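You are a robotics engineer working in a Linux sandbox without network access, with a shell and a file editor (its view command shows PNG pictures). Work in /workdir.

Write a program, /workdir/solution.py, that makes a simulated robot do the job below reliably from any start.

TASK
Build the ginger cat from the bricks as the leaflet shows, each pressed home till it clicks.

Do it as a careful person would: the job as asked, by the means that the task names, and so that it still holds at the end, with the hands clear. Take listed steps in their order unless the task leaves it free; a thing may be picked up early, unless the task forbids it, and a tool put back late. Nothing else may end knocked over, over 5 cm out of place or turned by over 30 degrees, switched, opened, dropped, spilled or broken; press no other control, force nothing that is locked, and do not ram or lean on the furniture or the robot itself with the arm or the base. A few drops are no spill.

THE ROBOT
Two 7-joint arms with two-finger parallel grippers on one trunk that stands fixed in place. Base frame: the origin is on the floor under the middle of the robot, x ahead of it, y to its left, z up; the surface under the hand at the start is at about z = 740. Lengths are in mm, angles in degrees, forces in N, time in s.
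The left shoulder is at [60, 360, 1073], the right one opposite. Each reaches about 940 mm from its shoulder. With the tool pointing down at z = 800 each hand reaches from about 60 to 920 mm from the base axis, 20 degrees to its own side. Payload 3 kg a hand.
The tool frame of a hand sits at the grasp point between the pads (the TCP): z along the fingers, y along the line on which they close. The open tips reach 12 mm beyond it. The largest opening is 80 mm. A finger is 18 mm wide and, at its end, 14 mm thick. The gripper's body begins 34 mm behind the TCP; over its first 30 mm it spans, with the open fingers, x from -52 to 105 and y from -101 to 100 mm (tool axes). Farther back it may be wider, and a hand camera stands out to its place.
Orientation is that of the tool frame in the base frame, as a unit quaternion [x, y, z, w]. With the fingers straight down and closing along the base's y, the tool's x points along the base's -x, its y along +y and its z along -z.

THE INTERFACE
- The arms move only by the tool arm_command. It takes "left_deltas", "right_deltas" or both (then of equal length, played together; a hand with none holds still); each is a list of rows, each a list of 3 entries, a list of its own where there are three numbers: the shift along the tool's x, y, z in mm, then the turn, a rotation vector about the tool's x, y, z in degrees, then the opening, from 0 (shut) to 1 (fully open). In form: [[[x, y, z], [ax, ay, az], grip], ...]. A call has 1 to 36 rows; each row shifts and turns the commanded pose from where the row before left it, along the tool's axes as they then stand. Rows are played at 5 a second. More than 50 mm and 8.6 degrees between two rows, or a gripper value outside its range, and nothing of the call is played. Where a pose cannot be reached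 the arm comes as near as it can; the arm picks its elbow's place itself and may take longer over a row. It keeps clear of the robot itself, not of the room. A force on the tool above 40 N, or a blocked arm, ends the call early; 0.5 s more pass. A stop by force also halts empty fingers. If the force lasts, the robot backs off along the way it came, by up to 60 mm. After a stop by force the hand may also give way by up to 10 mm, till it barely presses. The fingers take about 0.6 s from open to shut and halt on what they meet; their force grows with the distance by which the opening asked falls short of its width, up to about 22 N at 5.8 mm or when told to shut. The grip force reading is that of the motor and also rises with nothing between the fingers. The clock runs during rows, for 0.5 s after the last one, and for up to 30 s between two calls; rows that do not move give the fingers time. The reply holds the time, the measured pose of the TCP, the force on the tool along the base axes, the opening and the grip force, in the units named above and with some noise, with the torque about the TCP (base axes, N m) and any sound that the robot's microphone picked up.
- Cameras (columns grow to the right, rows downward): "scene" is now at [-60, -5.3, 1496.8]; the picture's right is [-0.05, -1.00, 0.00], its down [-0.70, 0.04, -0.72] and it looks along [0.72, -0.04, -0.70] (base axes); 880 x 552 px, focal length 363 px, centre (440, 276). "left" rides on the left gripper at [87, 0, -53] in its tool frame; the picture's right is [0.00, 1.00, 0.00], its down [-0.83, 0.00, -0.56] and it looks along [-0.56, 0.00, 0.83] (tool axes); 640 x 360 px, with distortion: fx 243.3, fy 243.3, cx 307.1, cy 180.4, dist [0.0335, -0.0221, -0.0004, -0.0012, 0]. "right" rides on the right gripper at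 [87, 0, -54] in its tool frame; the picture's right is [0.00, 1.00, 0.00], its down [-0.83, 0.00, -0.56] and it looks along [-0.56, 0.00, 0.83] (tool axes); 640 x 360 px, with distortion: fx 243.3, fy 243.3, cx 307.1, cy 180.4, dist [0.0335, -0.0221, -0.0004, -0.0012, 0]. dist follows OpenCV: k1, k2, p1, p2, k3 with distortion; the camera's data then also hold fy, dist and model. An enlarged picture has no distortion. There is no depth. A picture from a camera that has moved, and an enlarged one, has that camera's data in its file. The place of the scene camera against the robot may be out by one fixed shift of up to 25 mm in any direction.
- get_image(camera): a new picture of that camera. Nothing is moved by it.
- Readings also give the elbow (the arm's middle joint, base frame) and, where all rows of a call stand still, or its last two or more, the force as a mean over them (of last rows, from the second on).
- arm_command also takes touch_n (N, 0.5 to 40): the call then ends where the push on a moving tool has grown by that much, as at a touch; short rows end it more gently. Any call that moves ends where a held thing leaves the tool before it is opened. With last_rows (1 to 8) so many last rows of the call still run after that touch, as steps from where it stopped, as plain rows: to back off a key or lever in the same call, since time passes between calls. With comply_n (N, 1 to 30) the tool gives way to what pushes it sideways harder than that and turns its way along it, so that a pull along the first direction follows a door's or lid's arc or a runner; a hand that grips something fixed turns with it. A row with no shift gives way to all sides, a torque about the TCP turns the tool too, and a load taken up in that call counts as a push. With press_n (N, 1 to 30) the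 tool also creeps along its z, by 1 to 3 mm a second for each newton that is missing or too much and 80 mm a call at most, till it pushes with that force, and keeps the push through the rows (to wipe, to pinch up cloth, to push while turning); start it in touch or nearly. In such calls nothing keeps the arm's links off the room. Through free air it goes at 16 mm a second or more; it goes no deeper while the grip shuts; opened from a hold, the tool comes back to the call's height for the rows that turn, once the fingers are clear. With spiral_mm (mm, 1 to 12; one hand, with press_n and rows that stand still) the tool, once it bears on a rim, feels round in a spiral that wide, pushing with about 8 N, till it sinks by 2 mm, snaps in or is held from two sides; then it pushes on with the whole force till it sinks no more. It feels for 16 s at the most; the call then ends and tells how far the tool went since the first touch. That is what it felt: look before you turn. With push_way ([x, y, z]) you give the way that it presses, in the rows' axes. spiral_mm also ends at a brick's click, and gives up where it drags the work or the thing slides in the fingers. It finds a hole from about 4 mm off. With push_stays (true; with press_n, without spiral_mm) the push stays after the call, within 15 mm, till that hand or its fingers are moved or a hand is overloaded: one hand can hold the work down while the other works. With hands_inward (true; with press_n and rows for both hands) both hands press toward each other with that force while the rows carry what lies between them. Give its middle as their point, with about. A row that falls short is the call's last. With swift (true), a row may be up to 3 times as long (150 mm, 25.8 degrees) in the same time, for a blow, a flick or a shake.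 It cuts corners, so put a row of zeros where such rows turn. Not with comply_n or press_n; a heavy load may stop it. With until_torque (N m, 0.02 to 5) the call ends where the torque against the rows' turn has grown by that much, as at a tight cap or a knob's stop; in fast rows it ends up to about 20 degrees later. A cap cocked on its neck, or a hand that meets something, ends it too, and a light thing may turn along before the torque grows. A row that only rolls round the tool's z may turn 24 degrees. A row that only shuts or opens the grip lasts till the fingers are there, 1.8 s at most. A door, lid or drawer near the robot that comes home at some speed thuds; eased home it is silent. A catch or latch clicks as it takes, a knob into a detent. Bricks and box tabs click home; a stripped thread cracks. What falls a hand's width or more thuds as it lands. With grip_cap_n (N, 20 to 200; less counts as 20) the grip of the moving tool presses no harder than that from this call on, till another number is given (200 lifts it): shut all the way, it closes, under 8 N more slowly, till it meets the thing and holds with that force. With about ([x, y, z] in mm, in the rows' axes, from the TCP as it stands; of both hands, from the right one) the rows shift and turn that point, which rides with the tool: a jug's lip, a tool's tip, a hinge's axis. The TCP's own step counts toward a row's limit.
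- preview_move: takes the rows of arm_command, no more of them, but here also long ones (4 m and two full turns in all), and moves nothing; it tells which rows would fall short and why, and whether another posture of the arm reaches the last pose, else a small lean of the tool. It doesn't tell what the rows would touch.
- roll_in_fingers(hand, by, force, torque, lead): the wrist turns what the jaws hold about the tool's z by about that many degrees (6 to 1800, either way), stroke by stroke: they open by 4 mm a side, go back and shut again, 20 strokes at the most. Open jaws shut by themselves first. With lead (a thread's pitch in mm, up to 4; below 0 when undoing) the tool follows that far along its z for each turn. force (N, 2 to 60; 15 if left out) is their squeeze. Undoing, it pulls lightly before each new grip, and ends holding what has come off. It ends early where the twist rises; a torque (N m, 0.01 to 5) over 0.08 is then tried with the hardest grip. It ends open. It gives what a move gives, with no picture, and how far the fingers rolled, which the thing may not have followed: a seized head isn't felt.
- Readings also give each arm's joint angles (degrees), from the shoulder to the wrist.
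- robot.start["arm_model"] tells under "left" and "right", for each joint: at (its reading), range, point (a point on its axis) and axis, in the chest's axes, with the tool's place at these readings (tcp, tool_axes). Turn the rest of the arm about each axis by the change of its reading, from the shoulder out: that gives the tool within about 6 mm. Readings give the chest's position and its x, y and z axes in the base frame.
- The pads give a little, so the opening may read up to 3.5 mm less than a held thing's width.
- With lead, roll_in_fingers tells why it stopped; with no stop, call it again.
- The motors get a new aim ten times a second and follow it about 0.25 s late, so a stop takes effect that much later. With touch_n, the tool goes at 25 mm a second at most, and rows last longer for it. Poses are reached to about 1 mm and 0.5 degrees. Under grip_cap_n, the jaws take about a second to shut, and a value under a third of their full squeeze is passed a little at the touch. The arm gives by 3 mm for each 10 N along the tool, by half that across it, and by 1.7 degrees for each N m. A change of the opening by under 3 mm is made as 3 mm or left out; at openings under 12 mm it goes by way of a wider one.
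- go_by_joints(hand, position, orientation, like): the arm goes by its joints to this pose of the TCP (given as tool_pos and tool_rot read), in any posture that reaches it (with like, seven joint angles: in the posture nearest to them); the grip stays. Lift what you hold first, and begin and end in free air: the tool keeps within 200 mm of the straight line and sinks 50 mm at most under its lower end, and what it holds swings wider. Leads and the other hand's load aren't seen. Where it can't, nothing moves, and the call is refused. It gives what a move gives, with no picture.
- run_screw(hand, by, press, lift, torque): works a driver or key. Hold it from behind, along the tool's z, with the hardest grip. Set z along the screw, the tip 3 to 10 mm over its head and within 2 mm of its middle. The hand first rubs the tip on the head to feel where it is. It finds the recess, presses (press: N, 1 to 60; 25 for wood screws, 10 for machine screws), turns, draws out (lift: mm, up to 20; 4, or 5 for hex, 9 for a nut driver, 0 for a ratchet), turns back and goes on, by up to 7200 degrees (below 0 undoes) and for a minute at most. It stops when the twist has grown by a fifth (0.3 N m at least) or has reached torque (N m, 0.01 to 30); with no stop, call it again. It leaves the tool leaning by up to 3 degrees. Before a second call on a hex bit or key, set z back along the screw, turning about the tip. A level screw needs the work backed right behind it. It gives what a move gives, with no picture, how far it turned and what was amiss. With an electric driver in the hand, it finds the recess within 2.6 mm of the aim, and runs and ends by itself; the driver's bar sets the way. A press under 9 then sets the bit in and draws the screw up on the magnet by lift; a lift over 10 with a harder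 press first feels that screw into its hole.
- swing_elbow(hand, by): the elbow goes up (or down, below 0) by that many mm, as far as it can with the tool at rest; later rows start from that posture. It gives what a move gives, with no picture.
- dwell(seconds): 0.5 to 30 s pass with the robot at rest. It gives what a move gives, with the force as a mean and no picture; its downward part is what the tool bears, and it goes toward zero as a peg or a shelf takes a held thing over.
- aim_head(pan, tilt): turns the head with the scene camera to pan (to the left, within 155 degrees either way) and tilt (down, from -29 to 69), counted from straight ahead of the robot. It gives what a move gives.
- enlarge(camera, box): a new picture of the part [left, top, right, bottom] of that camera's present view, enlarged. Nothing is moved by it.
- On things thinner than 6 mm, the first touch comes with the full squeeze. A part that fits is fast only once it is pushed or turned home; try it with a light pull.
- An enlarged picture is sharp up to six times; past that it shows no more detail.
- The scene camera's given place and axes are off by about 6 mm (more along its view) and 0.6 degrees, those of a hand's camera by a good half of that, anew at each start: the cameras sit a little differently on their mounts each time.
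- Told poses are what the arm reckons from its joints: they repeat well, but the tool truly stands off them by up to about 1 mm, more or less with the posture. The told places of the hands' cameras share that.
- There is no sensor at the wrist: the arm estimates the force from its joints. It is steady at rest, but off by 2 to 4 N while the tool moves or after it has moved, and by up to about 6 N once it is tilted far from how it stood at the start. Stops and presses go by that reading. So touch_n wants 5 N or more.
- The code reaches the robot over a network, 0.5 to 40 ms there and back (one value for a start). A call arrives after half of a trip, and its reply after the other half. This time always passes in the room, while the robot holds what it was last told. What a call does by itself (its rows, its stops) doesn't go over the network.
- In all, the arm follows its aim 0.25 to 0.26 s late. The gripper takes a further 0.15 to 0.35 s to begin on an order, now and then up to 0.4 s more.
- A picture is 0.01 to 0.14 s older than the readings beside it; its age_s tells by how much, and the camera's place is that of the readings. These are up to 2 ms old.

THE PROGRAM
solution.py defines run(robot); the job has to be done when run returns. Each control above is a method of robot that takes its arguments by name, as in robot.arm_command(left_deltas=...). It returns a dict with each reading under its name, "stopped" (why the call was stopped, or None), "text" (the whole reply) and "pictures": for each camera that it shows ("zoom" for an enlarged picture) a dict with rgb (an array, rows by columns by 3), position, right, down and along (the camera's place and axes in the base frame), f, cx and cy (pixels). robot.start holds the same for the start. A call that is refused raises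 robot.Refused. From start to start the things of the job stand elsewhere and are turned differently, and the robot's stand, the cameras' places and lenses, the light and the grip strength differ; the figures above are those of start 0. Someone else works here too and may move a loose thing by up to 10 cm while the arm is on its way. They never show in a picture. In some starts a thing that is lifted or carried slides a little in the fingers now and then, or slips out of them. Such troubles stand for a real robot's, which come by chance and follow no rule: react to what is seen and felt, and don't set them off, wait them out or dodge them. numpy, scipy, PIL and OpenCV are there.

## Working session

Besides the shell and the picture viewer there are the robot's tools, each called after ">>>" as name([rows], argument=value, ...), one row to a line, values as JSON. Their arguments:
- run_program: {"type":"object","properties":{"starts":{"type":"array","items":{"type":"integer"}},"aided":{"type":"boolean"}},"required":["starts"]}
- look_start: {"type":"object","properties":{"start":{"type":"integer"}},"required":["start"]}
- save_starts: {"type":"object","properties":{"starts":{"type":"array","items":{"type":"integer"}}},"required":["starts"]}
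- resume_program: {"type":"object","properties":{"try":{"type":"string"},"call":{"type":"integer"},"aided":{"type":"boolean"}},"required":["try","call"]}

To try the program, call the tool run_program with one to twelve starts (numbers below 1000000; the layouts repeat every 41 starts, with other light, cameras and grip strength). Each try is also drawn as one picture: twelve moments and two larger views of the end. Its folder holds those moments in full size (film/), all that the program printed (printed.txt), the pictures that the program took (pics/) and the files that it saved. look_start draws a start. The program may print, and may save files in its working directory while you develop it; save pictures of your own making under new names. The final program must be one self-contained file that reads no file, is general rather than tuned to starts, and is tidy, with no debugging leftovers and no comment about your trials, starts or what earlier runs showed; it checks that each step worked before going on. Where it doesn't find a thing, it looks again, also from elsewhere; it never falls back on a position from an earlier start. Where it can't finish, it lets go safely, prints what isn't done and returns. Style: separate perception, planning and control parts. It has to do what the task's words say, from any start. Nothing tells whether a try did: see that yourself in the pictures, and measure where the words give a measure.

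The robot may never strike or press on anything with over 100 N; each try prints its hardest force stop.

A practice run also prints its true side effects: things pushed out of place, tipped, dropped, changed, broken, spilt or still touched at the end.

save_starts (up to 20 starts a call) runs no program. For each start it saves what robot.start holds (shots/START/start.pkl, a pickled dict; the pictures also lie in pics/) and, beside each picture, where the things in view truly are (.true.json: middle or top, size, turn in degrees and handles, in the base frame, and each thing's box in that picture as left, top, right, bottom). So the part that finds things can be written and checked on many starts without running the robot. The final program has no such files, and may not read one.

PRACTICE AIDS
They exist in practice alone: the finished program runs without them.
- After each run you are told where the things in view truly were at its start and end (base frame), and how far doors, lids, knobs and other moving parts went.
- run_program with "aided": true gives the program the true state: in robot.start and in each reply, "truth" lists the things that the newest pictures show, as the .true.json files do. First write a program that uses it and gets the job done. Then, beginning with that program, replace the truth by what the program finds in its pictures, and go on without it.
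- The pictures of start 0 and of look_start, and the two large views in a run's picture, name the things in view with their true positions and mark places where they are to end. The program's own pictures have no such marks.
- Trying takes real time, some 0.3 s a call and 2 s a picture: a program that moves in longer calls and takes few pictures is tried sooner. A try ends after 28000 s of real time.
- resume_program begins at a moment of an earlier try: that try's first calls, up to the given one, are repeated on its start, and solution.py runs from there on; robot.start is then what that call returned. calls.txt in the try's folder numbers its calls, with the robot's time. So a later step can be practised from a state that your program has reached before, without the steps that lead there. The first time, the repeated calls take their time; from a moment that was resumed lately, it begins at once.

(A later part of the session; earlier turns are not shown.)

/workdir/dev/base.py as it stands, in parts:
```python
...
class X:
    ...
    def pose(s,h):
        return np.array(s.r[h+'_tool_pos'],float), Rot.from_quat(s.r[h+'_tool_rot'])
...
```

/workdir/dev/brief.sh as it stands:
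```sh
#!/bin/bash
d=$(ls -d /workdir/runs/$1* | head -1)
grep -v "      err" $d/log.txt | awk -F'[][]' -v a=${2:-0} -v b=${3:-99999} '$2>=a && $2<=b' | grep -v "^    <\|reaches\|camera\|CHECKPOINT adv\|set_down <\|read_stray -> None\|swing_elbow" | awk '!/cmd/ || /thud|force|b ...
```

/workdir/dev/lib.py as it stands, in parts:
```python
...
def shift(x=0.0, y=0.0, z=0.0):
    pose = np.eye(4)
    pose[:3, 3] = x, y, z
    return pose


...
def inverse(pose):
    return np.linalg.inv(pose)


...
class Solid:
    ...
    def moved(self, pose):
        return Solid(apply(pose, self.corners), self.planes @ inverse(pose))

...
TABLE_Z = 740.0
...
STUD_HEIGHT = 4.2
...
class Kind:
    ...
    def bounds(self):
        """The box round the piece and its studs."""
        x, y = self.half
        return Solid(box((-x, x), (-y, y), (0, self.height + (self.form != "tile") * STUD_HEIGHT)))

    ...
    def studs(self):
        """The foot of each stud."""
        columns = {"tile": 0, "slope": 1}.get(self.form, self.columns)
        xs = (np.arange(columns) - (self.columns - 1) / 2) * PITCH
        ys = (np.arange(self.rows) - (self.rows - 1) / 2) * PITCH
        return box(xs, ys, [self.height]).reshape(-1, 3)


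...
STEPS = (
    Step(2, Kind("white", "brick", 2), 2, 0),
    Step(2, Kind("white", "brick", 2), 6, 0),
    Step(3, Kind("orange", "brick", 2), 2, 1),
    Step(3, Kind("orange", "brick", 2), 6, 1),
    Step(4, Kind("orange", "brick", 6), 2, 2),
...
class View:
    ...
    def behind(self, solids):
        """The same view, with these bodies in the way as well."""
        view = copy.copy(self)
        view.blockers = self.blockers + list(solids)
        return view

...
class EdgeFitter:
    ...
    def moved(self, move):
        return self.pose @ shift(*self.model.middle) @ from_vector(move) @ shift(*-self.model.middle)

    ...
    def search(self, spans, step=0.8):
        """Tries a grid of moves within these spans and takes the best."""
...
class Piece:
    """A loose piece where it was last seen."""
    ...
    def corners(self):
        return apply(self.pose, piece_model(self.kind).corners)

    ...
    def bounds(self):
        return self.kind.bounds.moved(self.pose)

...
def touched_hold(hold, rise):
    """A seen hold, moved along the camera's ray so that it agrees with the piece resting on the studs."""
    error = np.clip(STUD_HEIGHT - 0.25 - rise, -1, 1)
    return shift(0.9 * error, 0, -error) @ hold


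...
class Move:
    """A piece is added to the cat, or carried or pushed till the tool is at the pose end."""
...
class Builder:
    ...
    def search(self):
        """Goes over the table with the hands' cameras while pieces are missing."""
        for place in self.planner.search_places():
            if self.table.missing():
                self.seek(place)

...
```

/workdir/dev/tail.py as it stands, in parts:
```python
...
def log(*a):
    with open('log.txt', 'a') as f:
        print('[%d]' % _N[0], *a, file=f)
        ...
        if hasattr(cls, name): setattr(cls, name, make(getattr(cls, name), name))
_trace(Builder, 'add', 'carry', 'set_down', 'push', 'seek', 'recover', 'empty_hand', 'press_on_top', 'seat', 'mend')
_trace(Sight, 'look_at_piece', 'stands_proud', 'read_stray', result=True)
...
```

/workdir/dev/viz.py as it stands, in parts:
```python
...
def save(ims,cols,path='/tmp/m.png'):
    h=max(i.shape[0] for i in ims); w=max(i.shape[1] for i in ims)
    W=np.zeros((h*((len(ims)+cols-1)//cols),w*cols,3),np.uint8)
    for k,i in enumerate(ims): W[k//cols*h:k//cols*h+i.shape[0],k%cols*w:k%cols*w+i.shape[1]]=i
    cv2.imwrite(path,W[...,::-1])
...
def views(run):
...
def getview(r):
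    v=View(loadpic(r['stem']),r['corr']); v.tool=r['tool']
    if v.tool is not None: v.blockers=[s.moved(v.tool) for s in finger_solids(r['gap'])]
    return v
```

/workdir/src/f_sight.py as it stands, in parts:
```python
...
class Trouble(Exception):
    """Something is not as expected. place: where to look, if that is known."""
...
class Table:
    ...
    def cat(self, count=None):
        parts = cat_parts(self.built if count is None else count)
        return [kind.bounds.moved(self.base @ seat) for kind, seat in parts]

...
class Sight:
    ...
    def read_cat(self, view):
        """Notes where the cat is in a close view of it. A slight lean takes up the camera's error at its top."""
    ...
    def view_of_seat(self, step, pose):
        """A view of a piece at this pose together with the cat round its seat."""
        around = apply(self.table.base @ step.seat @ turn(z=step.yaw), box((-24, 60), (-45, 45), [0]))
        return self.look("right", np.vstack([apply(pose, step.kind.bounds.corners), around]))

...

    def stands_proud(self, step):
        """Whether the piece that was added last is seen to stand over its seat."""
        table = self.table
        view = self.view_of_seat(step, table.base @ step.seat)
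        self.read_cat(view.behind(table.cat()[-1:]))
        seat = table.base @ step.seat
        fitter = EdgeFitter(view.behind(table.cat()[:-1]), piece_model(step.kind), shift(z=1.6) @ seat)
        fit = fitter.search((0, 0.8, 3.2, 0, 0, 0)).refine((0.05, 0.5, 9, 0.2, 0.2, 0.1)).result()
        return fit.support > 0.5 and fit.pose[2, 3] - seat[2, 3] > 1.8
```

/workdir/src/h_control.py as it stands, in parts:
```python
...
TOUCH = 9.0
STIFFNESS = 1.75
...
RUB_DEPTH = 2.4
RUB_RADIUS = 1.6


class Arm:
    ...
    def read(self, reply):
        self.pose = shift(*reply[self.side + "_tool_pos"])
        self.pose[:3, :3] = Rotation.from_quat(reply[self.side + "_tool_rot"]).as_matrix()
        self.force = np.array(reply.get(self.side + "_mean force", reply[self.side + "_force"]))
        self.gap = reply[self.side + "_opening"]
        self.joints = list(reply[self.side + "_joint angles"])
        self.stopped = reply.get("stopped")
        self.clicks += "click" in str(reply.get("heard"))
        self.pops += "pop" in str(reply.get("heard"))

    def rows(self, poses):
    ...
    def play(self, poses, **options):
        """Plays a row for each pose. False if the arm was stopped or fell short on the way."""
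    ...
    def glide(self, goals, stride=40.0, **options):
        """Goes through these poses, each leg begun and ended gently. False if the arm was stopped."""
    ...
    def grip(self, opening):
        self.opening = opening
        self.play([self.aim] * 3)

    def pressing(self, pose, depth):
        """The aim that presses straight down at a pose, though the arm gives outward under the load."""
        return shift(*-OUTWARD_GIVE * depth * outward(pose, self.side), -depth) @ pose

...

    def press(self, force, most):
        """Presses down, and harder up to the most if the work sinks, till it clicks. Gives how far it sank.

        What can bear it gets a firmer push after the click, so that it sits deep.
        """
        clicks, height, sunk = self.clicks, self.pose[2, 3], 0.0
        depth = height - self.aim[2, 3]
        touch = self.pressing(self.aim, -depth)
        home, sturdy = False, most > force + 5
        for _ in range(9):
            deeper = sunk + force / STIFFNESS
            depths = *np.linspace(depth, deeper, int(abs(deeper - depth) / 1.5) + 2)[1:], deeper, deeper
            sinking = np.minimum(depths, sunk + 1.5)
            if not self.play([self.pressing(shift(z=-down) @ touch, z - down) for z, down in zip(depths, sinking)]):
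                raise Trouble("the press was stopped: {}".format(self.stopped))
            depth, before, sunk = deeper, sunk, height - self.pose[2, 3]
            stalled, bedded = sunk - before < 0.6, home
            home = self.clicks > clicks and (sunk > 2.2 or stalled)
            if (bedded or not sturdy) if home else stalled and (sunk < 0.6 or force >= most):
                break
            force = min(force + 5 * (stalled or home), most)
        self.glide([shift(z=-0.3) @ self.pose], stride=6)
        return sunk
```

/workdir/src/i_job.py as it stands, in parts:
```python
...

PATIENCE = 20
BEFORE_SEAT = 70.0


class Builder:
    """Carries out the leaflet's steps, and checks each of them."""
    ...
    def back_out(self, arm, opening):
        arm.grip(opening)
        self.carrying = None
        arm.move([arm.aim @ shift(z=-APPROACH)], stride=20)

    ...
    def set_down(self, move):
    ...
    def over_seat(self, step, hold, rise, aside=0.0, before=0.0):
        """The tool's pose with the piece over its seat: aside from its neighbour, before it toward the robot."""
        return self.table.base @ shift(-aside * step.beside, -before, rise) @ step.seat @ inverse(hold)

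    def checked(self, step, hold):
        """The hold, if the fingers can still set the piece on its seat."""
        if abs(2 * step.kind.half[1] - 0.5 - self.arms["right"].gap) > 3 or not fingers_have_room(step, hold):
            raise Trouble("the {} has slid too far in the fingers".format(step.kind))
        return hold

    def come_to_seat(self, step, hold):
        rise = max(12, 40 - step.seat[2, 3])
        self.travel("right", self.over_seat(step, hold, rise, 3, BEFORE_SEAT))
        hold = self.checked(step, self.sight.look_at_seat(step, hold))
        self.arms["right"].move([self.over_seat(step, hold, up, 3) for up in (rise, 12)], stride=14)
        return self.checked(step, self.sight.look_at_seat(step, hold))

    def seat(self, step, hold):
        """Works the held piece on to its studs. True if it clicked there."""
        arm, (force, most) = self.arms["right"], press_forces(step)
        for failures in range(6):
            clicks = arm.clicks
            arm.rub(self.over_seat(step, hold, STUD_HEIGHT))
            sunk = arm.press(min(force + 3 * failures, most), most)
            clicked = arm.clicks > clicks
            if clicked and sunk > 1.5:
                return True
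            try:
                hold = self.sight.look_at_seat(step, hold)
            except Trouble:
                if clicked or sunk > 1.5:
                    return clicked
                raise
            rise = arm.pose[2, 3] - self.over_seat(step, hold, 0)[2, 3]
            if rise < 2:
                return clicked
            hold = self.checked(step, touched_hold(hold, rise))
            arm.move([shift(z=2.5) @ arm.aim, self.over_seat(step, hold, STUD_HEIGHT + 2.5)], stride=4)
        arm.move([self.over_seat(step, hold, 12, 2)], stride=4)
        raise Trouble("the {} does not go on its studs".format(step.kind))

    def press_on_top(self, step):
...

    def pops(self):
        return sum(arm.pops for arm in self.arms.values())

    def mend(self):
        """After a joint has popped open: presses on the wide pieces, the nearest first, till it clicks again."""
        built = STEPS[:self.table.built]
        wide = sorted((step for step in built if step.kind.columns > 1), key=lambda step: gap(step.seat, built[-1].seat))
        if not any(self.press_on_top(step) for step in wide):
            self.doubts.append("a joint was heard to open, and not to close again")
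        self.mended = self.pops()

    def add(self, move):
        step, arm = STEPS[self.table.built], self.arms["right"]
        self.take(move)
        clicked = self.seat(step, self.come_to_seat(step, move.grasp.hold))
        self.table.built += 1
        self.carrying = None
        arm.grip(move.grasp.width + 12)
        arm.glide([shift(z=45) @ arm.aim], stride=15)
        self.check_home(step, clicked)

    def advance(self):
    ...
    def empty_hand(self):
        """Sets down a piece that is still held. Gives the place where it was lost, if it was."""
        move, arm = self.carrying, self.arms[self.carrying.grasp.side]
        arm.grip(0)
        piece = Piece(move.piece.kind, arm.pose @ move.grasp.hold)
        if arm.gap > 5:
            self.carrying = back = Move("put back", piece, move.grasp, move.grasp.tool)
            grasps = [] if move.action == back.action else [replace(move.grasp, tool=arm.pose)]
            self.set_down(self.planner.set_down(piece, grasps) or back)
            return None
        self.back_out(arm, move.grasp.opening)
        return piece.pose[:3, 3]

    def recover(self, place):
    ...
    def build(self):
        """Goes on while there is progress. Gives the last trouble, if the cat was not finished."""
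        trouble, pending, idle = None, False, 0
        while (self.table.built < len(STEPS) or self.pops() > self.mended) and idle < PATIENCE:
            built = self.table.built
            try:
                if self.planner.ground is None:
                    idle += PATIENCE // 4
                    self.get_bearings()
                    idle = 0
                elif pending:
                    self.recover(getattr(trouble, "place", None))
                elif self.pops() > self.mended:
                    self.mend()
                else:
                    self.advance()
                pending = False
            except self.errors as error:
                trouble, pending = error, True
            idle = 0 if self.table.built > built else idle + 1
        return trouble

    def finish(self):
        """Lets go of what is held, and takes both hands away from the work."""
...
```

```bash
cd /workdir; python3 - <<'E'
import sys; sys.path.insert(0,'dev')
from viz import *
V=views('025_start8')
save([getview(V[n]).rgb.astype(np.uint8) for n in (472,474,478,483)],2)
E
cat > dev/seats.py <<'E'
import sys,re,glob
for run in sys.argv[1:]:
    d=glob.glob(f'/workdir/runs/{run}*')[0]; print(run); cur=None; out=[]
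    for l in open(d+'/log.txt'):
        if ' seat step' in l or 'press_on_top' in l:
            cur=[re.search(r'step\d+',l).group(0)+(' TOP' if 'press_on' in l else '')]; out.append(cur); z0=None; on=True
        elif cur and 'stands_proud' in l: cur.append('PROUD' if 'True' in l else ''); on=False
        elif cur and 'TROUBLE' in l: cur.append('TROUBLE'); on=False
        elif cur and on and ' cmd ' in l:
            m=re.search(r'cmd \w (\d+) t\d+ \[\s*([-\d.]+)\s+([-\d.]+)\s+([-\d.]+).*F \[([^\]]*)\] o ([\d.]+)',l)
            z=float(m.group(4)); f=float(m.group(5).split(',')[2]); n=int(m.group(1))
            if z0 is None: z0=z
            if f>2.5 or 'click' in l or 'pop' in l: cur.append(('rub ' if n>=27 else '')+'%.0f@%.1f'%(f,z0-z)+('*' if 'click' in l else '')+('POP' if 'pop' in l else ''))
        elif cur and on and 'seat hold' in l and 'rel' in l: cur.append('(rel z %s)'%l.split('rel [')[1].split()[2])
    for c in out: print('  ',' '.join(c))
E
python3 dev/seats.py 025_start2 025_start5 025_start7 025_start8
```

```text
025_start2
   step0 rub 4@0.0 10@2.8* 18@3.1 
   step1 rub 5@0.0 10@2.2 11@3.1* 18@3.1 
   step2 rub 3@0.0 12@0.6 12@0.6 14@3.2* 21@3.4  TROUBLE
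   step3 rub 4@0.0 10@3.0* 18@3.1 
   step4 rub 6@0.0 22@0.1 (rel z 4.89) rub 4@0.9 20@4.3* 
   step5 rub 4@0.0 9@3.1* 19@3.3 4@3.2 3@4.3 
   step6 rub 4@0.0 9@3.0 14@3.2* 20@3.3 4@3.3 
   step7 rub 5@0.0 9@3.0* 18@3.2 3@3.1 
   step8 rub 5@0.0 10@2.8* 18@3.2 4@3.1 
   step9 rub 4@0.0 10@2.0 13@3.1* 18@3.2 
   step10 rub 5@0.0 12@0.3 (rel z 2.8) rub 5@0.6 12@3.0* 20@3.1 
   step11 rub 4@0.0 6@2.8*  TROUBLE
   step12 rub 3@0.0 10@0.6 8@2.5 12@2.8* 17@2.9 
   step13 4@2.9* 
   step14 rub 4@0.0 7@2.1 9@2.8* 
   step15 rub 4@0.0 6@2.3 8@3.2* 
   step16 rub 4@0.0 6@2.8* 
   step17 rub 3@0.0 20@0.5 (rel z 2.8) rub 4@0.6 19@3.2 23@3.3 25@3.7* 3@3.6 
   step18 rub 6@0.0 15@0.6 13@2.9 16@3.0 19@3.0 23@3.4* 25@3.4 4@3.3 3@3.3 
   step19 rub 4@0.0 10@2.9 14@3.3* 18@3.4 3@3.2 
025_start5
   step0 rub 3@0.0 9@3.0* 18@3.1 
   step1 rub 3@0.0 10@1.8 10@3.3* 17@3.3 
   step2 rub 3@0.0 9@2.7 12@3.5* 16@3.5 
   step3 rub 4@0.0 10@3.0 17@3.3* 22@3.3 3@3.3 
   step4 rub 5@0.0 19@3.2* 28@3.2 
   step5 9@2.6 14@3.2* 18@3.3 
   step6 8@2.7 12@2.8* 17@2.8 
   step7 rub 3@0.0 8@2.9* 18@2.9 
   step8 rub 4@0.0 9@2.9 13@3.4* 17@3.4 
   step9 rub 4@0.0 10@2.6 16@2.8 21@3.0* 24@3.3 6@3.3 
   step10 rub 6@0.0 14@0.5 3@0.5 (rel z 3.27) rub 4@0.5 10@3.0* 20@3.0 
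   step11 rub 4@0.0 10@0.0 (rel z 3.15) rub 3@1.1 7@3.9* 
   step12 rub 4@0.0 11@2.3 15@2.9* 19@3.0 3@2.9 
   step13 rub 3@0.0 5@2.1 7@2.8* 
   step14 6@0.8 6@2.2 7@2.9* 
   step15 6@1.9 6@3.2* 2@3.2POP 1@3.2* 
   step1 TOP
   step3 TOP
   step5 TOP
   step8 TOP
   step10 TOP
   step12 TOP 24@40.8 24@40.8
   step4 TOP
   step6 TOP
   step9 TOP
   step0 TOP
   step2 TOP
   step7 TOP (rel z 11.75) (rel z 12.62)
   step16 rub 4@0.0 7@2.7* 
   step17 rub 5@0.0POP 20@0.8 21@1.3 23@3.2* 26@4.3 4@4.2* 
   step1 TOP
   step3 TOP
   step5 TOP
   step8 TOP
   step10 TOP
   step12 TOP
   step17 TOP 6@39.3 30@39.7
   step4 TOP
   step6 TOP
   step9 TOP
   step0 TOP
   step2 TOP
   step7 TOP 3@34.5 (rel z 11.44) (rel z 13.8)
   step18 rub 7@0.0 11@2.3 14@2.5* 18@2.5 3@2.5 3@2.5 
   step19 rub 4@0.0 12@0.5 (rel z 3.42) rub 3@0.3 12@3.3* 20@3.4 3@3.2 
025_start7
   step0 7@2.6 10@3.4* 16@3.4 
   step1 8@3.0 12@3.1* 16@3.1 
   step2 9@0.5 (rel z 2.66) 9@3.3* 17@3.4 
   step3 7@2.9 14@3.0* 17@3.0 
   step4 rub 5@0.0 17@3.2* 26@3.2 
   step5 8@3.2* 18@3.3 
   step6 7@3.2* 17@3.3 3@3.2 
   step7 7@3.0* 16@3.0 
   step8 8@2.6 12@3.3* 18@3.3 
   step9 8@2.9 12@3.2* 17@3.2 
   step10 rub 3@0.0 12@0.5 (rel z 2.75) 8@3.4* 17@3.4 
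   step11 7@3.1* 
   step12 8@2.3 11@3.2* 17@3.3 
   step13 rub 3@0.0 6@2.3 8@3.1* 3@3.0 
   step14 5@2.9* 
   step15 rub 3@0.0 4@2.5 6@2.9* 
   step16 4@1.0 3@2.2 4@3.1* 
   step17 19@0.8 20@1.0 20@3.8* 27@3.8 
   step18 8@2.7 12@3.0* 17@3.1 
   step19 10@0.8 9@2.2 10@3.1* 15@3.2 
025_start8
   step0 rub 3@0.0 9@1.9 10@3.1* 17@3.1 
   step1 rub 4@0.0 11@0.1 (rel z 4.35) 10@4.0* 20@4.0 
   step2 8@2.4 11@3.2* 18@3.3 3@3.3 
   step3 rub 4@0.0 12@0.0 (rel z 4.7) 10@4.6* 21@4.6 
   step4 15@3.1 19@3.2 24@3.4* 25@3.4 
   step5 7@2.7 11@3.1* 15@3.3 
   step6 8@3.1* 18@3.2 3@3.2 
   step7 9@3.1* 18@3.1 
   step8 9@0.7 8@3.1* 16@3.2 3@3.2 
   step9 8@1.7 10@3.3* 17@3.3 
   step10 9@2.1 11@2.9* 15@3.0 
   step11 5@2.4 8@2.9* 
   step12 rub 3@0.0 10@0.4 (rel z 3.35) rub 4@0.5 12@3.1* 20@3.2 
   step13 rub 3@0.0 6@3.1* 4@3.1 
   step14 5@2.8* 
   step15 rub 3@0.0 5@2.5 9@2.8* 
   step16 5@2.9* 3@2.8 
   step17 rub 4@0.0 19@0.3 (rel z 3.29) rub 4@0.4 22@0.7 (rel z 2.99) TROUBLE TROUBLE TROUBLE TROUBLE TROUBLE TROUBLE TROUBLE TROUBLE TROUBLE TROUBLE TROUBLE TROUBLE TROUBLE TROUBLE TROUBLE TROUBLE TROUBLE TROUBLE TROUBLE TROUBLE TROUBLE TROUBLE
```

View /tmp/m.png

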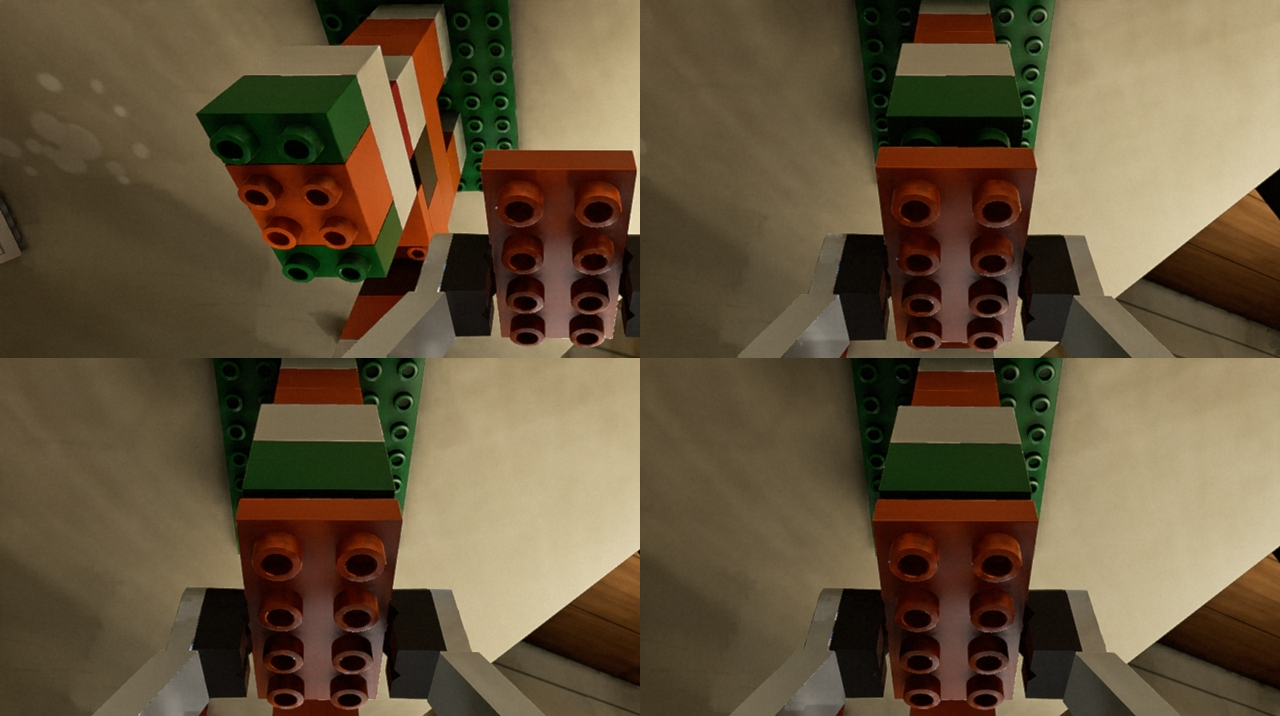

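```bash
cd /workdir; grep -h "click\|pop" runs/025_start5/log.txt | sed -E 's/ +/ /g; s/ J \[.*//' | cut -c1-200 | tail -14; echo; cat runs/02[015]*/log.txt | grep " cmd " | sed -E 's/.* o [0-9.]+ [0-9.]+ //; s/ J \[.*//; s/\{[^}]*\}//; s/stopped.*one//; s/^ +//' | sort | uniq -c | sort -rn | head
```

```text
[260] cmd r 7 t495 [ 719.6 -129.9 848.6 80.51 0.16 -0.01] F [2.89, 0.12, 10.44] o 31.0 36.4 click
[281] cmd r 6 t536 [733.2 -43.3 842.1 80.59 0.96 -0.24] F [0.36, 2.34, 7.33] o 31.0 36.0 click
[309] cmd r 4 t590 [ 719.1 -129.3 868.4 80.59 0.63 -0.21] F [0.51, 2.19, 14.91] o 30.7 36.1 click
[326] cmd r 4 t622 [730.3 -42.3 861.7 80.59 0.36 -0.6 ] F [1.31, 1.28, 7.26] o 30.7 35.6 click
[343] cmd r 3 t651 [ 718.7 -102.8 867.5 80.1 0.68 -0.63] F [2.19, 1.27, 7.47] o 31.0 36.1 click
[359] cmd r 4 t679 [ 709.3 -157.9 868.5 80.02 0.53 -0.45] F [1.08, -0.53, 6.42] o 30.7 36.1 click
[360] cmd r 3 t680 [ 709.5 -157.8 868.5 80.1 0.38 -0.28] F [0.7, 0.8, 1.6] o 30.7 35.8 pop
[361] cmd r 3 t682 [ 709.5 -157.8 868.5 80.1 0.38 -0.28] F [0.48, 0.95, 1.49] o 43.8 0.1 click
[393] cmd r 5 t752 [728.8 -43.4 881.3 80.18 0.72 -0.14] F [0.73, 1.26, 7.23] o 30.7 35.7 click
[422] cmd r 28 t805 [ 714.5 -129.1 885.6 80.67 0.15 -0.17] F [2.2, 0.5, 4.9] o 30.7 35.8 pop
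[425] cmd r 5 t810 [ 714.1 -129. 882.4 80.59 0.58 -0.86] F [1.87, -2.02, 22.84] o 30.7 35.2 click
[427] cmd r 5 t813 [ 714.3 -129.2 881.4 80.59 0.67 -0.79] F [0.8, -1.0, 3.7] o 30.7 36.2 click
[458] cmd r 4 t876 [ 716.9 -112.9 894.2 80.18 0.66 -0.79] F [3.28, 1.01, 14.19] o 30.7 36.1 click
[490] cmd r 7 t942 [ 712.7 -142.1 892.1 80.1 0.63 -0.22] F [-1.73, 1.02, 11.82] o 31.0 36.1 click

   2491 
    142 click
      3 pop
      1 thud
      1 stopped in row 9 (right hand): the force on the tool changed by as much as was asked; the commanded pose now lies on the row's line, as far along as the tool got 
      1 pop, pop
      1 click, pop, pop
      1 click, click
```

```bash
cd /workdir; ls runs | tr '\n' ' '; python3 dev/seats.py $(ls runs | grep -E "^0(1[5-9]|2[01])") 2>/dev/null | grep "rel z\|POP\|^0" | cut -c1-190
```

```text
002_start0 003_start0 003_start1 003_start2 003_start3 003_start4 003_start7 004_start0 005_start0 006_start0 006_start1 006_start10 006_start2 006_start3 006_start4 006_start5 006_start7 007_start0 008_start0 009_start0 010_start0 011_start0 012_start0 013_start0 014_start0 015_start0 016_start41 017_start11 017_start12 017_start13 017_start14 017_start15 017_start6 017_start8 017_start9 018_start1 018_start2 018_start3 018_start41 019_start1 019_start2 019_start3 019_start41 020_start0 021_start2 021_start4 021_start5 021_start6 022_start2 023_start1 023_start3 023_start7 023_start8 024_start11 024_start13 024_start14 024_start9 025_start2 025_start5 025_start7 025_start8 015_start0
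016_start41
017_start11
017_start12
017_start13
017_start14
017_start15
017_start6
017_start8
017_start9
018_start1
   step0 rub 3@0.0 16@0.0 (rel z 12.13) rub 3@1.2 16@4.2* 3@4.2 (rel z 33.83) (rel z 12.47)
   step1 rub 4@0.0 12@3.0 17@3.1* (rel z 14.1) (rel z 12.08)
   step2 rub 4@0.0 11@3.3* 3@3.3 (rel z 13.42) (rel z 12.2)
   step3 14@3.1* 5@3.1 (rel z 11.97) (rel z 11.87)
   step4 rub 4@0.0 21@3.1* 4@3.1 (rel z 11.94) (rel z 12.68)
   step5 rub 3@0.0 10@3.4* (rel z 11.13) (rel z 12.42)
   step6 rub 4@0.0 11@2.9* (rel z 11.99) (rel z 12.29)
   step7 rub 4@0.0 11@2.9* (rel z 10.53) (rel z 12.99)
   step8 rub 3@0.0 12@2.9* (rel z 11.81) (rel z 12.12)
   step9 rub 4@0.0 11@3.3 17@3.3* (rel z 11.94) (rel z 12.55)
   step10 rub 5@0.0 11@2.7 18@3.2* 3@3.2 (rel z 11.04) (rel z 12.29)
   step11 rub 4@0.0 6@3.0* 5@3.0 (rel z 11.58) (rel z 12.2)
   step12 rub 5@0.0 12@3.0* (rel z 11.18) (rel z 12.44)
   step13 rub 4@0.0 8@2.8* 4@2.8 (rel z 11.51) (rel z 10.88)
   step14 rub 3@0.0 8@2.8 12@2.9* 4@2.8 (rel z 10.68) (rel z 13.01)
   step15 8@3.4* 3@116.8 (rel z 11.86) (rel z 12.23)
   step16 rub 4@0.0 6@2.7* (rel z 11.44) (rel z 12.82)
   step17 rub 5@0.0 22@3.4* (rel z 12.03) (rel z 12.41)
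   step18 rub 4@0.0 13@2.6 17@2.7 19@2.7 22@2.8* (rel z 11.38) (rel z 11.62)
018_start2
   step0 rub 4@0.0 11@2.9* (rel z 34.1) (rel z 12.47)
   step1 rub 5@0.0 12@3.0* 3@3.0 3@3.0 (rel z 14.1) (rel z 12.51)
   step2 rub 5@0.0 15@0.1 (rel z 11.35) rub 6@0.2 17@0.2 3@0.2 (rel z 11.77) rub 5@0.2 18@0.3 20@0.4 (rel z 11.96) rub 4@1.6 15@4.5* 4@4.5 (rel z 13.71) (rel z 12.69)
   step3 rub 3@0.0 13@2.9* (rel z 12.92) (rel z 12.64)
   step4 rub 8@0.0 24@0.2 3@0.1 (rel z 12.65) rub 6@0.2 26@0.3 30@0.7 (rel z 11.62) rub 7@0.8 27@0.9 31@1.0 4@0.9 (rel z 11.8) rub 7@0.8 27@1.0 30@1.0 (rel z 12.43) TROUBLE
   step4 rub 5@0.0 20@3.1* (rel z 12.22) (rel z 12.14)
   step5 rub 4@0.0 12@2.8* 3@2.8 (rel z 11.82) (rel z 12.09)
   step7 rub 3@0.0 10@3.2* (rel z 12.6) (rel z 11.9)
   step8 rub 4@0.0 12@3.3* 4@3.3 (rel z 10.66) (rel z 12.46)
   step9 rub 3@0.0 12@3.3* 4@3.3 (rel z 12.83) (rel z 12.35)
   step10 rub 4@0.0 12@3.1* (rel z 10.81) (rel z 11.43)
   step11 rub 4@0.0 6@3.1* (rel z 12.25) (rel z 11.35)
   step12 rub 5@0.0 17@0.1 4@0.0 (rel z 12.09) rub 5@0.3 19@0.4 4@0.4 (rel z 12.28) rub 3@1.2 17@4.4* 5@4.3 (rel z 11.89) (rel z 11.52)
   step13 6@3.3* (rel z 12.25) (rel z 10.55)
   step14 rub 4@0.0 6@3.0* 4@3.0 3@41.6 (rel z 11.87) (rel z 11.98)
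   step15 rub 4@0.0 12@0.1 (rel z 12.29) rub 5@0.2 14@0.3 (rel z 12.24) rub 4@0.2 15@0.3 (rel z 11.66) rub 4@0.4 15@0.5POP (rel z 11.89) TROUBLE
   step15 rub 6@0.0 12@0.0 (rel z 12.4) rub 4@0.0 14@0.2 (rel z 12.34) rub 4@0.2 17@0.4 5@0.1 (rel z 12.46) rub 6@0.1 15@0.2 (rel z 12.42) TROUBLE
   step15 rub 4@0.0 12@0.1 (rel z 12.1) 10@4.1* (rel z 11.81) (rel z 11.92)
   step16 rub 4@0.0 6@2.6* (rel z 13.08) (rel z 11.8)
   step17 TOP 28@1.2 32@1.2 (rel z 13.9) TROUBLE TROUBLE TROUBLE TROUBLE TROUBLE TROUBLE TROUBLE TROUBLE TROUBLE TROUBLE
018_start3
   step0 rub 4@0.0 17@0.1 (rel z 12.4) rub 3@1.1 14@4.0* (rel z 33.71) (rel z 12.08)
   step1 rub 4@0.0 13@3.1* (rel z 13.6) (rel z 11.24)
   step2 rub 4@0.0 17@0.1 3@0.1 (rel z 12.21) rub 4@0.1 19@0.1 3@0.1 (rel z 12.38) rub 3@0.9 16@4.0* 4@4.0 (rel z 13.36) (rel z 13.44)
   step3 rub 4@0.0 13@3.2 18@3.2* 3@32.1 (rel z 12.48) (rel z 12.52)
   step4 rub 4@0.0 21@3.2* 3@3.2 (rel z 11.79) (rel z 12.09)
   step5 rub 3@0.0 13@2.9* (rel z 11.35) (rel z 12.19)
   step6 rub 3@0.0 13@3.1* 4@3.1 (rel z 12.36) (rel z 12.05)
   step7 rub 3@0.0 11@3.0* 3@-21.4 (rel z 10.54) (rel z 12.19)
   step8 rub 4@0.0 14@3.3* 5@3.3 3@4.2 (rel z 11.26) (rel z 12.18)
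   step9 rub 4@0.0 12@3.0* (rel z 11.26) (rel z 11.96)
   step10 rub 4@0.0 13@3.3* (rel z 11.07) (rel z 11.49)
   step11 rub 3@0.0 13@0.3 (rel z 12.23) rub 3@0.1 14@0.2 (rel z 12.05) 11@4.1* (rel z 11.58) (rel z 12.26)
   step12 rub 4@0.0 13@3.1* 3@3.1 (rel z 11.45) (rel z 11.88)
   step13 rub 3@0.0 9@2.9* 4@2.9 (rel z 11.42) (rel z 12.45)
   step14 8@2.8* (rel z 10.41) (rel z 12.26)
   step15 rub 4@0.0 9@2.7* 4@2.6 (rel z 10.6) (rel z 11.4)
   step16 rub 4@0.0 8@3.0* 5@3.0 3@3.0 (rel z 11.21) (rel z 12.09)
   step17 rub 4@0.0 24@3.8* 3@91.0 (rel z 11.77) (rel z 14.16)
   step18 rub 3@0.0 14@3.4* 3@68.3 (rel z 10.24) (rel z 12.17)
018_start41
   step0 rub 4@0.0 9@3.4* (rel z 33.14) (rel z 12.49)
   step1 rub 4@0.0 10@3.1* (rel z 11.76) (rel z 11.41)
   step2 rub 4@0.0 14@0.1 17@0.1 3@0.1 (rel z 11.54) rub 5@0.2 17@0.2 19@0.2 (rel z 11.29) rub 5@0.4 18@0.5 21@0.5 (rel z 11.19) rub 5@0.3 18@0.3 21@0.3 (rel z 11.68) TROUBLE
   step2 rub 4@0.0 10@3.2* (rel z 10.57) (rel z 11.66)
   step3 rub 6@0.0 15@0.3 3@0.3 (rel z 12.02) rub 3@1.2 12@4.3* 3@4.3 (rel z 11.18) (rel z 11.52)
   step4 rub 3@0.0 16@3.3* (rel z 11.44) (rel z 12.17)
   step5 13@3.2* (rel z 11.37) (rel z 11.77)
   step6 rub 3@0.0 11@2.9* (rel z 11.45) (rel z 11.53)
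   step7 12@3.2* (rel z 10.91) (rel z 12.34)
   step8 rub 3@0.0 12@3.3* (rel z 10.19) (rel z 12.64)
   step9 12@3.1* (rel z 11.17) (rel z 11.65)
   step10 rub 3@0.0 11@3.2* (rel z 10.72) (rel z 11.33)
   step11 rub 6@0.0 11@0.1 4@0.0 (rel z 11.91) 9@4.1* (rel z 11.49) (rel z 11.87)
   step12 rub 6@0.0 12@2.4 16@3.1* 6@3.0 (rel z 9.78) (rel z 11.63)
   step13 9@2.9* (rel z 12.49) (rel z 12.31)
   step14 rub 4@0.0 5@2.7* (rel z 11.33) (rel z 12.19)
   step15 6@3.1* (rel z 9.77) (rel z 10.27)
   step16 7@3.1* (rel z 13.15) (rel z 11.81)
   step17 rub 6@0.0 25@0.3 3@0.1 (rel z 11.68) rub 4@1.1 21@5.0* (rel z 11.76) (rel z 13.16)
   step18 rub 5@0.0 10@3.0* (rel z 8.39) (rel z 11.23)
   step19 rub 4@0.0 16@0.2 3@0.0 (rel z 12.35) rub 4@0.0 18@0.2 (rel z 11.1) rub 4@0.9 17@4.2* 6@4.1 3@4.1
019_start1
019_start2
019_start3
019_start41
020_start0
021_start2
   step0 rub 4@0.0 12@0.0 (rel z 4.26) rub 3@1.0 10@3.7 14@4.2* 
   step2 rub 4@0.0 12@0.5 (rel z 2.59) rub 4@0.8 12@3.3* 
   step10 rub 5@0.0 14@0.4 (rel z 2.79) rub 4@0.7 12@3.3* 3@3.2 
   step11 rub 5@0.0POP 10@0.1 (rel z 3.57) rub 4@1.3 7@4.1* 
021_start4
   step11 8@0.1 (rel z 3.44) rub 3@1.4 7@4.0* 3@4.0 
021_start5
021_start6
```

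```bash
cd /workdir; python3 - <<'E'
def sub(path, a, b):
    s=open(path).read(); assert s.count(a)==1,(path,a,s.count(a)); open(path,'w').write(s.replace(a,b))
h='src/h_control.py'
s=open(h).read(); i=s.index('    def press(self, force, most):')
s=s[:i]+'''    def press(self, force, most):
        """Presses down, and harder up to the most if the work gives, till it clicks. Gives how far it sank.

        One more push follows the click, so that the piece sits deep.
        """
        clicks, height, sunk, home = self.clicks, self.pose[2, 3], 0.0, False
        depth = height - self.aim[2, 3]
        touch, more = self.pressing(self.aim, -depth), np.clip((most - force) / 2, 1, 5)
        for _ in range(9):
            deeper = sunk + force / STIFFNESS
            depths = *np.linspace(depth, deeper, int(abs(deeper - depth) / 1.5) + 2)[1:], deeper, deeper
            sinking = np.minimum(depths, sunk + 1.5)
            if not self.play([self.pressing(shift(z=-down) @ touch, z - down) for z, down in zip(depths, sinking)]):
                raise Trouble("the press was stopped: {}".format(self.stopped))
            depth, before, sunk = deeper, sunk, height - self.pose[2, 3]
            stalled, bedded = sunk - before < 0.6, home
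            home = self.clicks > clicks and (sunk > 2.2 or stalled)
            spent = force > 1.1 * most or self.force[2] > most - more
            if bedded if home else stalled and (sunk < GIVE_WHEN_CAUGHT or spent):
                break
            if (stalled or home) and not spent:
                force += more
        self.glide([shift(z=-0.3) @ self.pose], stride=6)
        return sunk
'''
open(h,'w').write(s)
sub(h,"RUB_RADIUS = 1.6\n","RUB_RADIUS = 1.6\nGIVE_WHEN_CAUGHT = 0.25\n")
sub(h,'''        self.clicks += "click" in str(reply.get("heard"))
        self.pops += "pop" in str(reply.get("heard"))
''','''        self.clicks += str(reply.get("heard")).count("click")
        self.pops += str(reply.get("heard")).count("pop")
''')
f='src/f_sight.py'
sub(f,'''    def stands_proud(self, step):''','''    def cat_has_followed(self, step, hold):
        """Whether the cat has moved since it was last seen, in a view past the held piece."""
        before, held = self.table.base, self.arms["right"].pose @ hold
        self.read_cat(self.view_of_seat(step, held).behind([step.kind.bounds.moved(held)]))
        return abs((inverse(before @ step.seat) @ self.table.base @ step.seat)[1, 3]) > 1.8

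    def stands_proud(self, step):''')
j='src/i_job.py'
sub(j,'''    def seat(self, step, hold):
        """Works the held piece on to its studs. True if it clicked there."""
''','''    def work_on(self, step, hold):
        """Works the held piece on to its studs. True if it clicked there."""
''')
sub(j,'''            hold = self.checked(step, touched_hold(hold, rise))
            arm.move([shift(z=2.5) @ arm.aim, self.over_seat(step, hold, STUD_HEIGHT + 2.5)], stride=4)
        arm.move([self.over_seat(step, hold, 12, 2)], stride=4)
        raise Trouble("the {} does not go on its studs".format(step.kind))
''','''            hold = touched_hold(self.checked(step, hold), rise)
            if failures < SEAT_TRIES - 1:
                arm.move([shift(z=2.5) @ arm.aim, self.over_seat(step, hold, STUD_HEIGHT + 2.5)], stride=4)
        raise Trouble("the {} does not go on its studs".format(step.kind))

    def seat(self, step, hold):
        """Puts the held piece on its studs. One that has caught there without going home stays; the cat follows it."""
        try:
            return self.work_on(step, hold)
        except Trouble:
            arm = self.arms["right"]
            aside = shift(*self.table.base[:3, 1] * -4) @ arm.pose
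            arm.move([shift(z=1.5) @ arm.pose, shift(z=1.5) @ aside], stride=2)
            if arm.gap < 5 or not self.sight.cat_has_followed(step, hold):
                raise
            arm.move([aside])
            return False
''')
sub(j,"for failures in range(6):","for failures in range(SEAT_TRIES):")
sub(j,"PATIENCE = 20\n","PATIENCE = 20\nSEAT_TRIES = 5\n")
sub(j,'''    def pops(self):
        return sum(arm.pops for arm in self.arms.values())

''','''    def open_joints(self):
        """How many joints were heard to pop open and not yet to close again."""
        return sum(arm.pops for arm in self.arms.values()) - self.mended

''')
sub(j,'''        self.mended = self.pops()
''','''        self.mended += self.open_joints()
''')
sub(j,'''        clicked = self.seat(step, self.come_to_seat(step, move.grasp.hold))
''','''        hold, clicks = self.come_to_seat(step, move.grasp.hold), arm.clicks
        clicked = self.seat(step, hold)
''')
sub(j,'''        arm.glide([shift(z=45) @ arm.aim], stride=15)
''','''        arm.glide([shift(z=45) @ arm.aim], stride=15)
        self.mended += np.clip(arm.clicks - clicks - 1, 0, self.open_joints())
''')
sub(j,"self.table.built < len(STEPS) or self.pops() > self.mended)","self.table.built < len(STEPS) or self.open_joints())")
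sub(j,"elif self.pops() > self.mended:","elif self.open_joints():")
sub(j,'''        """Sets down a piece that is still held. Gives the place where it was lost, if it was."""
        move, arm = self.carrying, self.arms[self.carrying.grasp.side]
        arm.grip(0)
        piece = Piece(move.piece.kind, arm.pose @ move.grasp.hold)
        if arm.gap > 5:
            self.carrying = back = Move("put back", piece, move.grasp, move.grasp.tool)
            grasps = [] if move.action == back.action else [replace(move.grasp, tool=arm.pose)]
            self.set_down(self.planner.set_down(piece, grasps) or back)
            return None
        self.back_out(arm, move.grasp.opening)
        return piece.pose[:3, 3]
''','''        """Sets down a piece that is still held: on a free spot, or failing that on whatever is under it.

        Gives the place round which to look for the piece, if it is not known where it lies.
        """
        move, arm = self.carrying, self.arms[self.carrying.grasp.side]
        arm.grip(0)
        piece = Piece(move.piece.kind, arm.pose @ move.grasp.hold)
        if arm.gap > 5 and move.action != "put back":
            self.carrying = back = Move("put back", piece, move.grasp, move.grasp.tool)
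            self.set_down(self.planner.set_down(piece, [replace(move.grasp, tool=arm.pose)]) or back)
            return None
        if arm.gap > 5:
            arm.glide([shift(z=TABLE_Z - piece.corners[:, 2].min()) @ arm.pose], stride=5, touch_n=TOUCH - 3)
        self.back_out(arm, move.grasp.opening)
        return piece.pose[:3, 3]
''')
E
sed -i "s/'press_on_top', 'seat', 'mend')/'press_on_top', 'seat', 'mend')\n_trace(Sight, 'cat_has_followed', result=True)/" dev/tail.py
dev/build.sh; cat dev/state.py; grep -n CHECKPOINT runs/025_start8/log.txt | tail -3; dev/brief.sh 025_start2 40 310 | grep -B3 -A6 TROUBLE
```

```text
#!/usr/bin/env python3
import sys,pickle,glob,base64
d=glob.glob(f'/workdir/runs/{sys.argv[1]}*')[0]; S=[]
with open(d+'/states.pkl','rb') as f:
    while True:
        try: S.append(pickle.load(f))
        except EOFError: break
if len(sys.argv)<3: print(d,[(n,l) for n,l,_ in S])
else:
    n,l,b=[s for s in S if str(s[0])==sys.argv[2] or s[1]==sys.argv[2]][0]
    open('/workdir/dev/S.py','w').write(f'\n_STATE = ({n}, {base64.b64encode(b)!r})\n'); print(d.split('/')[-1],n,l)
911:[437] CHECKPOINT advance 16
945:[453] CHECKPOINT advance 17
968:[464] CHECKPOINT advance 17
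[79] press -> 3.400000000000091
[82] stands_proud -> False
[85] look_at_piece -> None
[85] TROUBLE the orange 2x2 brick is no longer there [798 74 740 ]
[85] recover [798 74 740 ]
[85] seek [798 74 740 ]
[91] look_at_piece -> <orange 2x2 brick [726 63 740 55 0. 0. ] 0.79>
[91] carry <carry <orange 2x2 brick [726 63 740 55 0. 0. ] 0.79> <grasp left [721 66 753 -214 0. 0. ] open 44 cost 7.6> end [675 79 753 -214 0. 0. ]>
[102] look_at_piece -> <orange 2x2 brick [681 76 740 55 0. -0. ] 0.85>
[102] add <add <orange 2x2 brick [681 76 740 55 0. -0. ] 0.85> <grasp right [681 76 758 55 0. -0. ] open 44 cost 0.1> end None>
--
[286] press -> 2.800000000000068
[289] stands_proud -> False
[292] look_at_piece -> None
[292] TROUBLE the orange 2x2 brick is no longer there [758 68 740 ]
[292] recover [758 68 740 ]
[292] seek [758 68 740 ]
[299] look_at_piece -> <orange 2x2 brick [864 184 740 67 0. -0. ] 0.76>
[299] carry <carry <orange 2x2 brick [864 184 740 67 0. -0. ] 0.76> <grasp left [864 184 755 -22 -5.63 -13 ] open 44 cost 10> end [694 76 755 -22 -5.63 -13 ]>
```

```bash
cd /workdir; python3 - <<'E'
def sub(path, a, b):
    s=open(path).read(); assert s.count(a)==1,(path,a,s.count(a)); open(path,'w').write(s.replace(a,b))
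f='src/f_sight.py'
sub(f,'''    def cat_has_followed(self, step, hold):
        """Whether the cat has moved since it was last seen, in a view past the held piece."""
        before, held = self.table.base, self.arms["right"].pose @ hold
        self.read_cat(self.view_of_seat(step, held).behind([step.kind.bounds.moved(held)]))
        return abs((inverse(before @ step.seat) @ self.table.base @ step.seat)[1, 3]) > 1.8
''','''    def off_seat(self, step, hold):
        """How far the held piece is off its seat, across the cat."""
        held = self.arms["right"].pose @ hold
        self.read_cat(self.view_of_seat(step, held).behind([step.kind.bounds.moved(held)]))
        return (inverse(self.table.base) @ held)[1, 3]
''')
j='src/i_job.py'
sub(j,'''    def seat(self, step, hold):
        """Puts the held piece on its studs. One that has caught there without going home stays; the cat follows it."""
        try:
            return self.work_on(step, hold)
        except Trouble:
            arm = self.arms["right"]
            aside = shift(*self.table.base[:3, 1] * -4) @ arm.pose
            arm.move([shift(z=1.5) @ arm.pose, shift(z=1.5) @ aside], stride=2)
            if arm.gap < 5 or not self.sight.cat_has_followed(step, hold):
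                raise
            arm.move([aside])
            return False
''','''    def has_caught(self, step, hold):
        """Whether the held piece sticks on the cat, so that the cat follows a small move aside."""
        arm = self.arms["right"]
        before = self.sight.off_seat(step, hold)
        aside = shift(*-4 * self.table.base[:3, 1]) @ arm.pose
        arm.move([shift(z=1.5) @ arm.pose, shift(z=1.5) @ aside], stride=2)
        caught = before - self.sight.off_seat(step, hold) < 2
        if caught:
            arm.move([aside])
        return caught

    def seat(self, step, hold):
        """Puts the held piece on its studs, or raises Trouble with the piece free of them. True if it clicked."""
        try:
            return self.work_on(step, hold)
        except Trouble:
            if self.arms["right"].gap > 5 and self.has_caught(step, hold):
                return False
            raise
''')
E
sed -i "s/'cat_has_followed'/'off_seat'/" dev/tail.py
python3 dev/state.py 025_start8 464
cat > dev/x10.py <<'E'

_pf = press_forces
def _entry(b):
    global press_forces, SEAT_TRIES
    b.mended = 0
    SEAT_TRIES = 2
    work = Builder.work_on
    def weak(self, step, hold):
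        global press_forces
        if STEPS.index(step) == 17: press_forces = lambda s: (9, 10)
        if STEPS.index(step) == 18 and not hasattr(self, 'once'):
            self.once = 1; self.arms['right'].move([self.over_seat(step, shift(y=2.5) @ hold, STUD_HEIGHT - 1.5)], stride=3); raise Trouble('test')
        try: return work(self, step, hold)
        finally: press_forces = _pf
    Builder.work_on = weak
    t = b.build(); b.finish(); print('built', b.table.built, b.doubts, t)
E
dev/build.sh dev/S.py dev/x10.py
```

```text
025_start8 464 advance 17
```

>>> resume_program(try="025_start8", call=464)

```text
start 8: the program ran to its end; ended at 1131 s after 122 calls; force stops 0; side effects: none; picture: runs/026_start8/film.png
truly, at the start (base frame, mm): green base plate middle [758.0, -73.0, 745.0], turned -63.0 degrees; white two-by-two brick middle [714.0, -268.0, 752.0], turned 55.0 degrees; white two-by-two brick middle [776.0, -383.0, 752.0], turned -119.0 degrees; orange two-by-two brick middle [726.0, -453.0, 752.0], turned -102.0 degrees; orange two-by-two brick middle [896.0, 88.0, 752.0], turned -71.0 degrees; orange two-by-six brick middle [859.0, -338.0, 752.0], turned 66.0 degrees; orange two-by-three brick middle [623.0, 13.0, 752.0], turned -124.0 degrees; brown two-by-two brick middle [864.0, -228.0, 752.0], turned -98.0 degrees; white two-by-two brick middle [592.0, -340.0, 752.0], turned 100.0 degrees; orange two-by-two building tile middle [650.0, -369.0, 743.0], turned 96.0 degrees; red two-by-two building plate middle [784.0, -315.0, 745.0], turned -102.0 degrees; brown one-by-two brick middle [610.0, -226.0, 752.0], turned -114.0 degrees; white two-by-four brick middle [840.0, 214.0, 752.0], turned -88.0 degrees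; orange one-by-two brick middle [679.0, 61.0, 752.0], turned -96.0 degrees; orange two-by-two brick middle [828.0, 64.0, 752.0], turned 112.0 degrees; green one-by-two brick middle [700.0, 124.0, 752.0], turned -80.0 degrees
truly, at the end (base frame, mm): green base plate middle [740.0, -70.0, 745.0], turned -62.0 degrees; white two-by-two brick middle [726.0, -42.0, 758.0], turned 118.0 degrees; white two-by-two brick middle [755.0, -99.0, 758.0], turned -62.0 degrees; orange two-by-two brick middle [755.0, -99.0, 777.0], turned -62.0 degrees; orange two-by-two brick middle [725.0, -42.0, 777.0], turned -62.0 degrees; orange two-by-six brick middle [740.0, -71.0, 797.0], turned 118.0 degrees; orange two-by-three brick middle [722.0, -35.0, 816.0], turned -62.0 degrees; brown two-by-two brick middle [740.0, -71.0, 816.0], turned -62.0 degrees; white two-by-two brick middle [755.0, -99.0, 816.0], turned 118.0 degrees; orange two-by-two building tile middle [733.0, -56.0, 826.0], turned 118.0 degrees; red two-by-two building plate middle [755.0, -99.0, 829.0], turned -62.0 degrees; brown one-by-two brick middle [714.0, -21.0, 835.0], turned 28.0 degrees; white two-by-four brick middle [755.0, -99.0, 841.0], turned -62.0 degrees; orange one-by-two brick middle [714.0, -21.0, 854.0], turned 28.0 degrees; orange two-by-two brick middle [755.0, -99.0, 861.0], turned -152.0 degrees; green one-by-two brick middle [744.0, -78.0, 861.0], turned 28.0 degrees
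built 20 [] test
```

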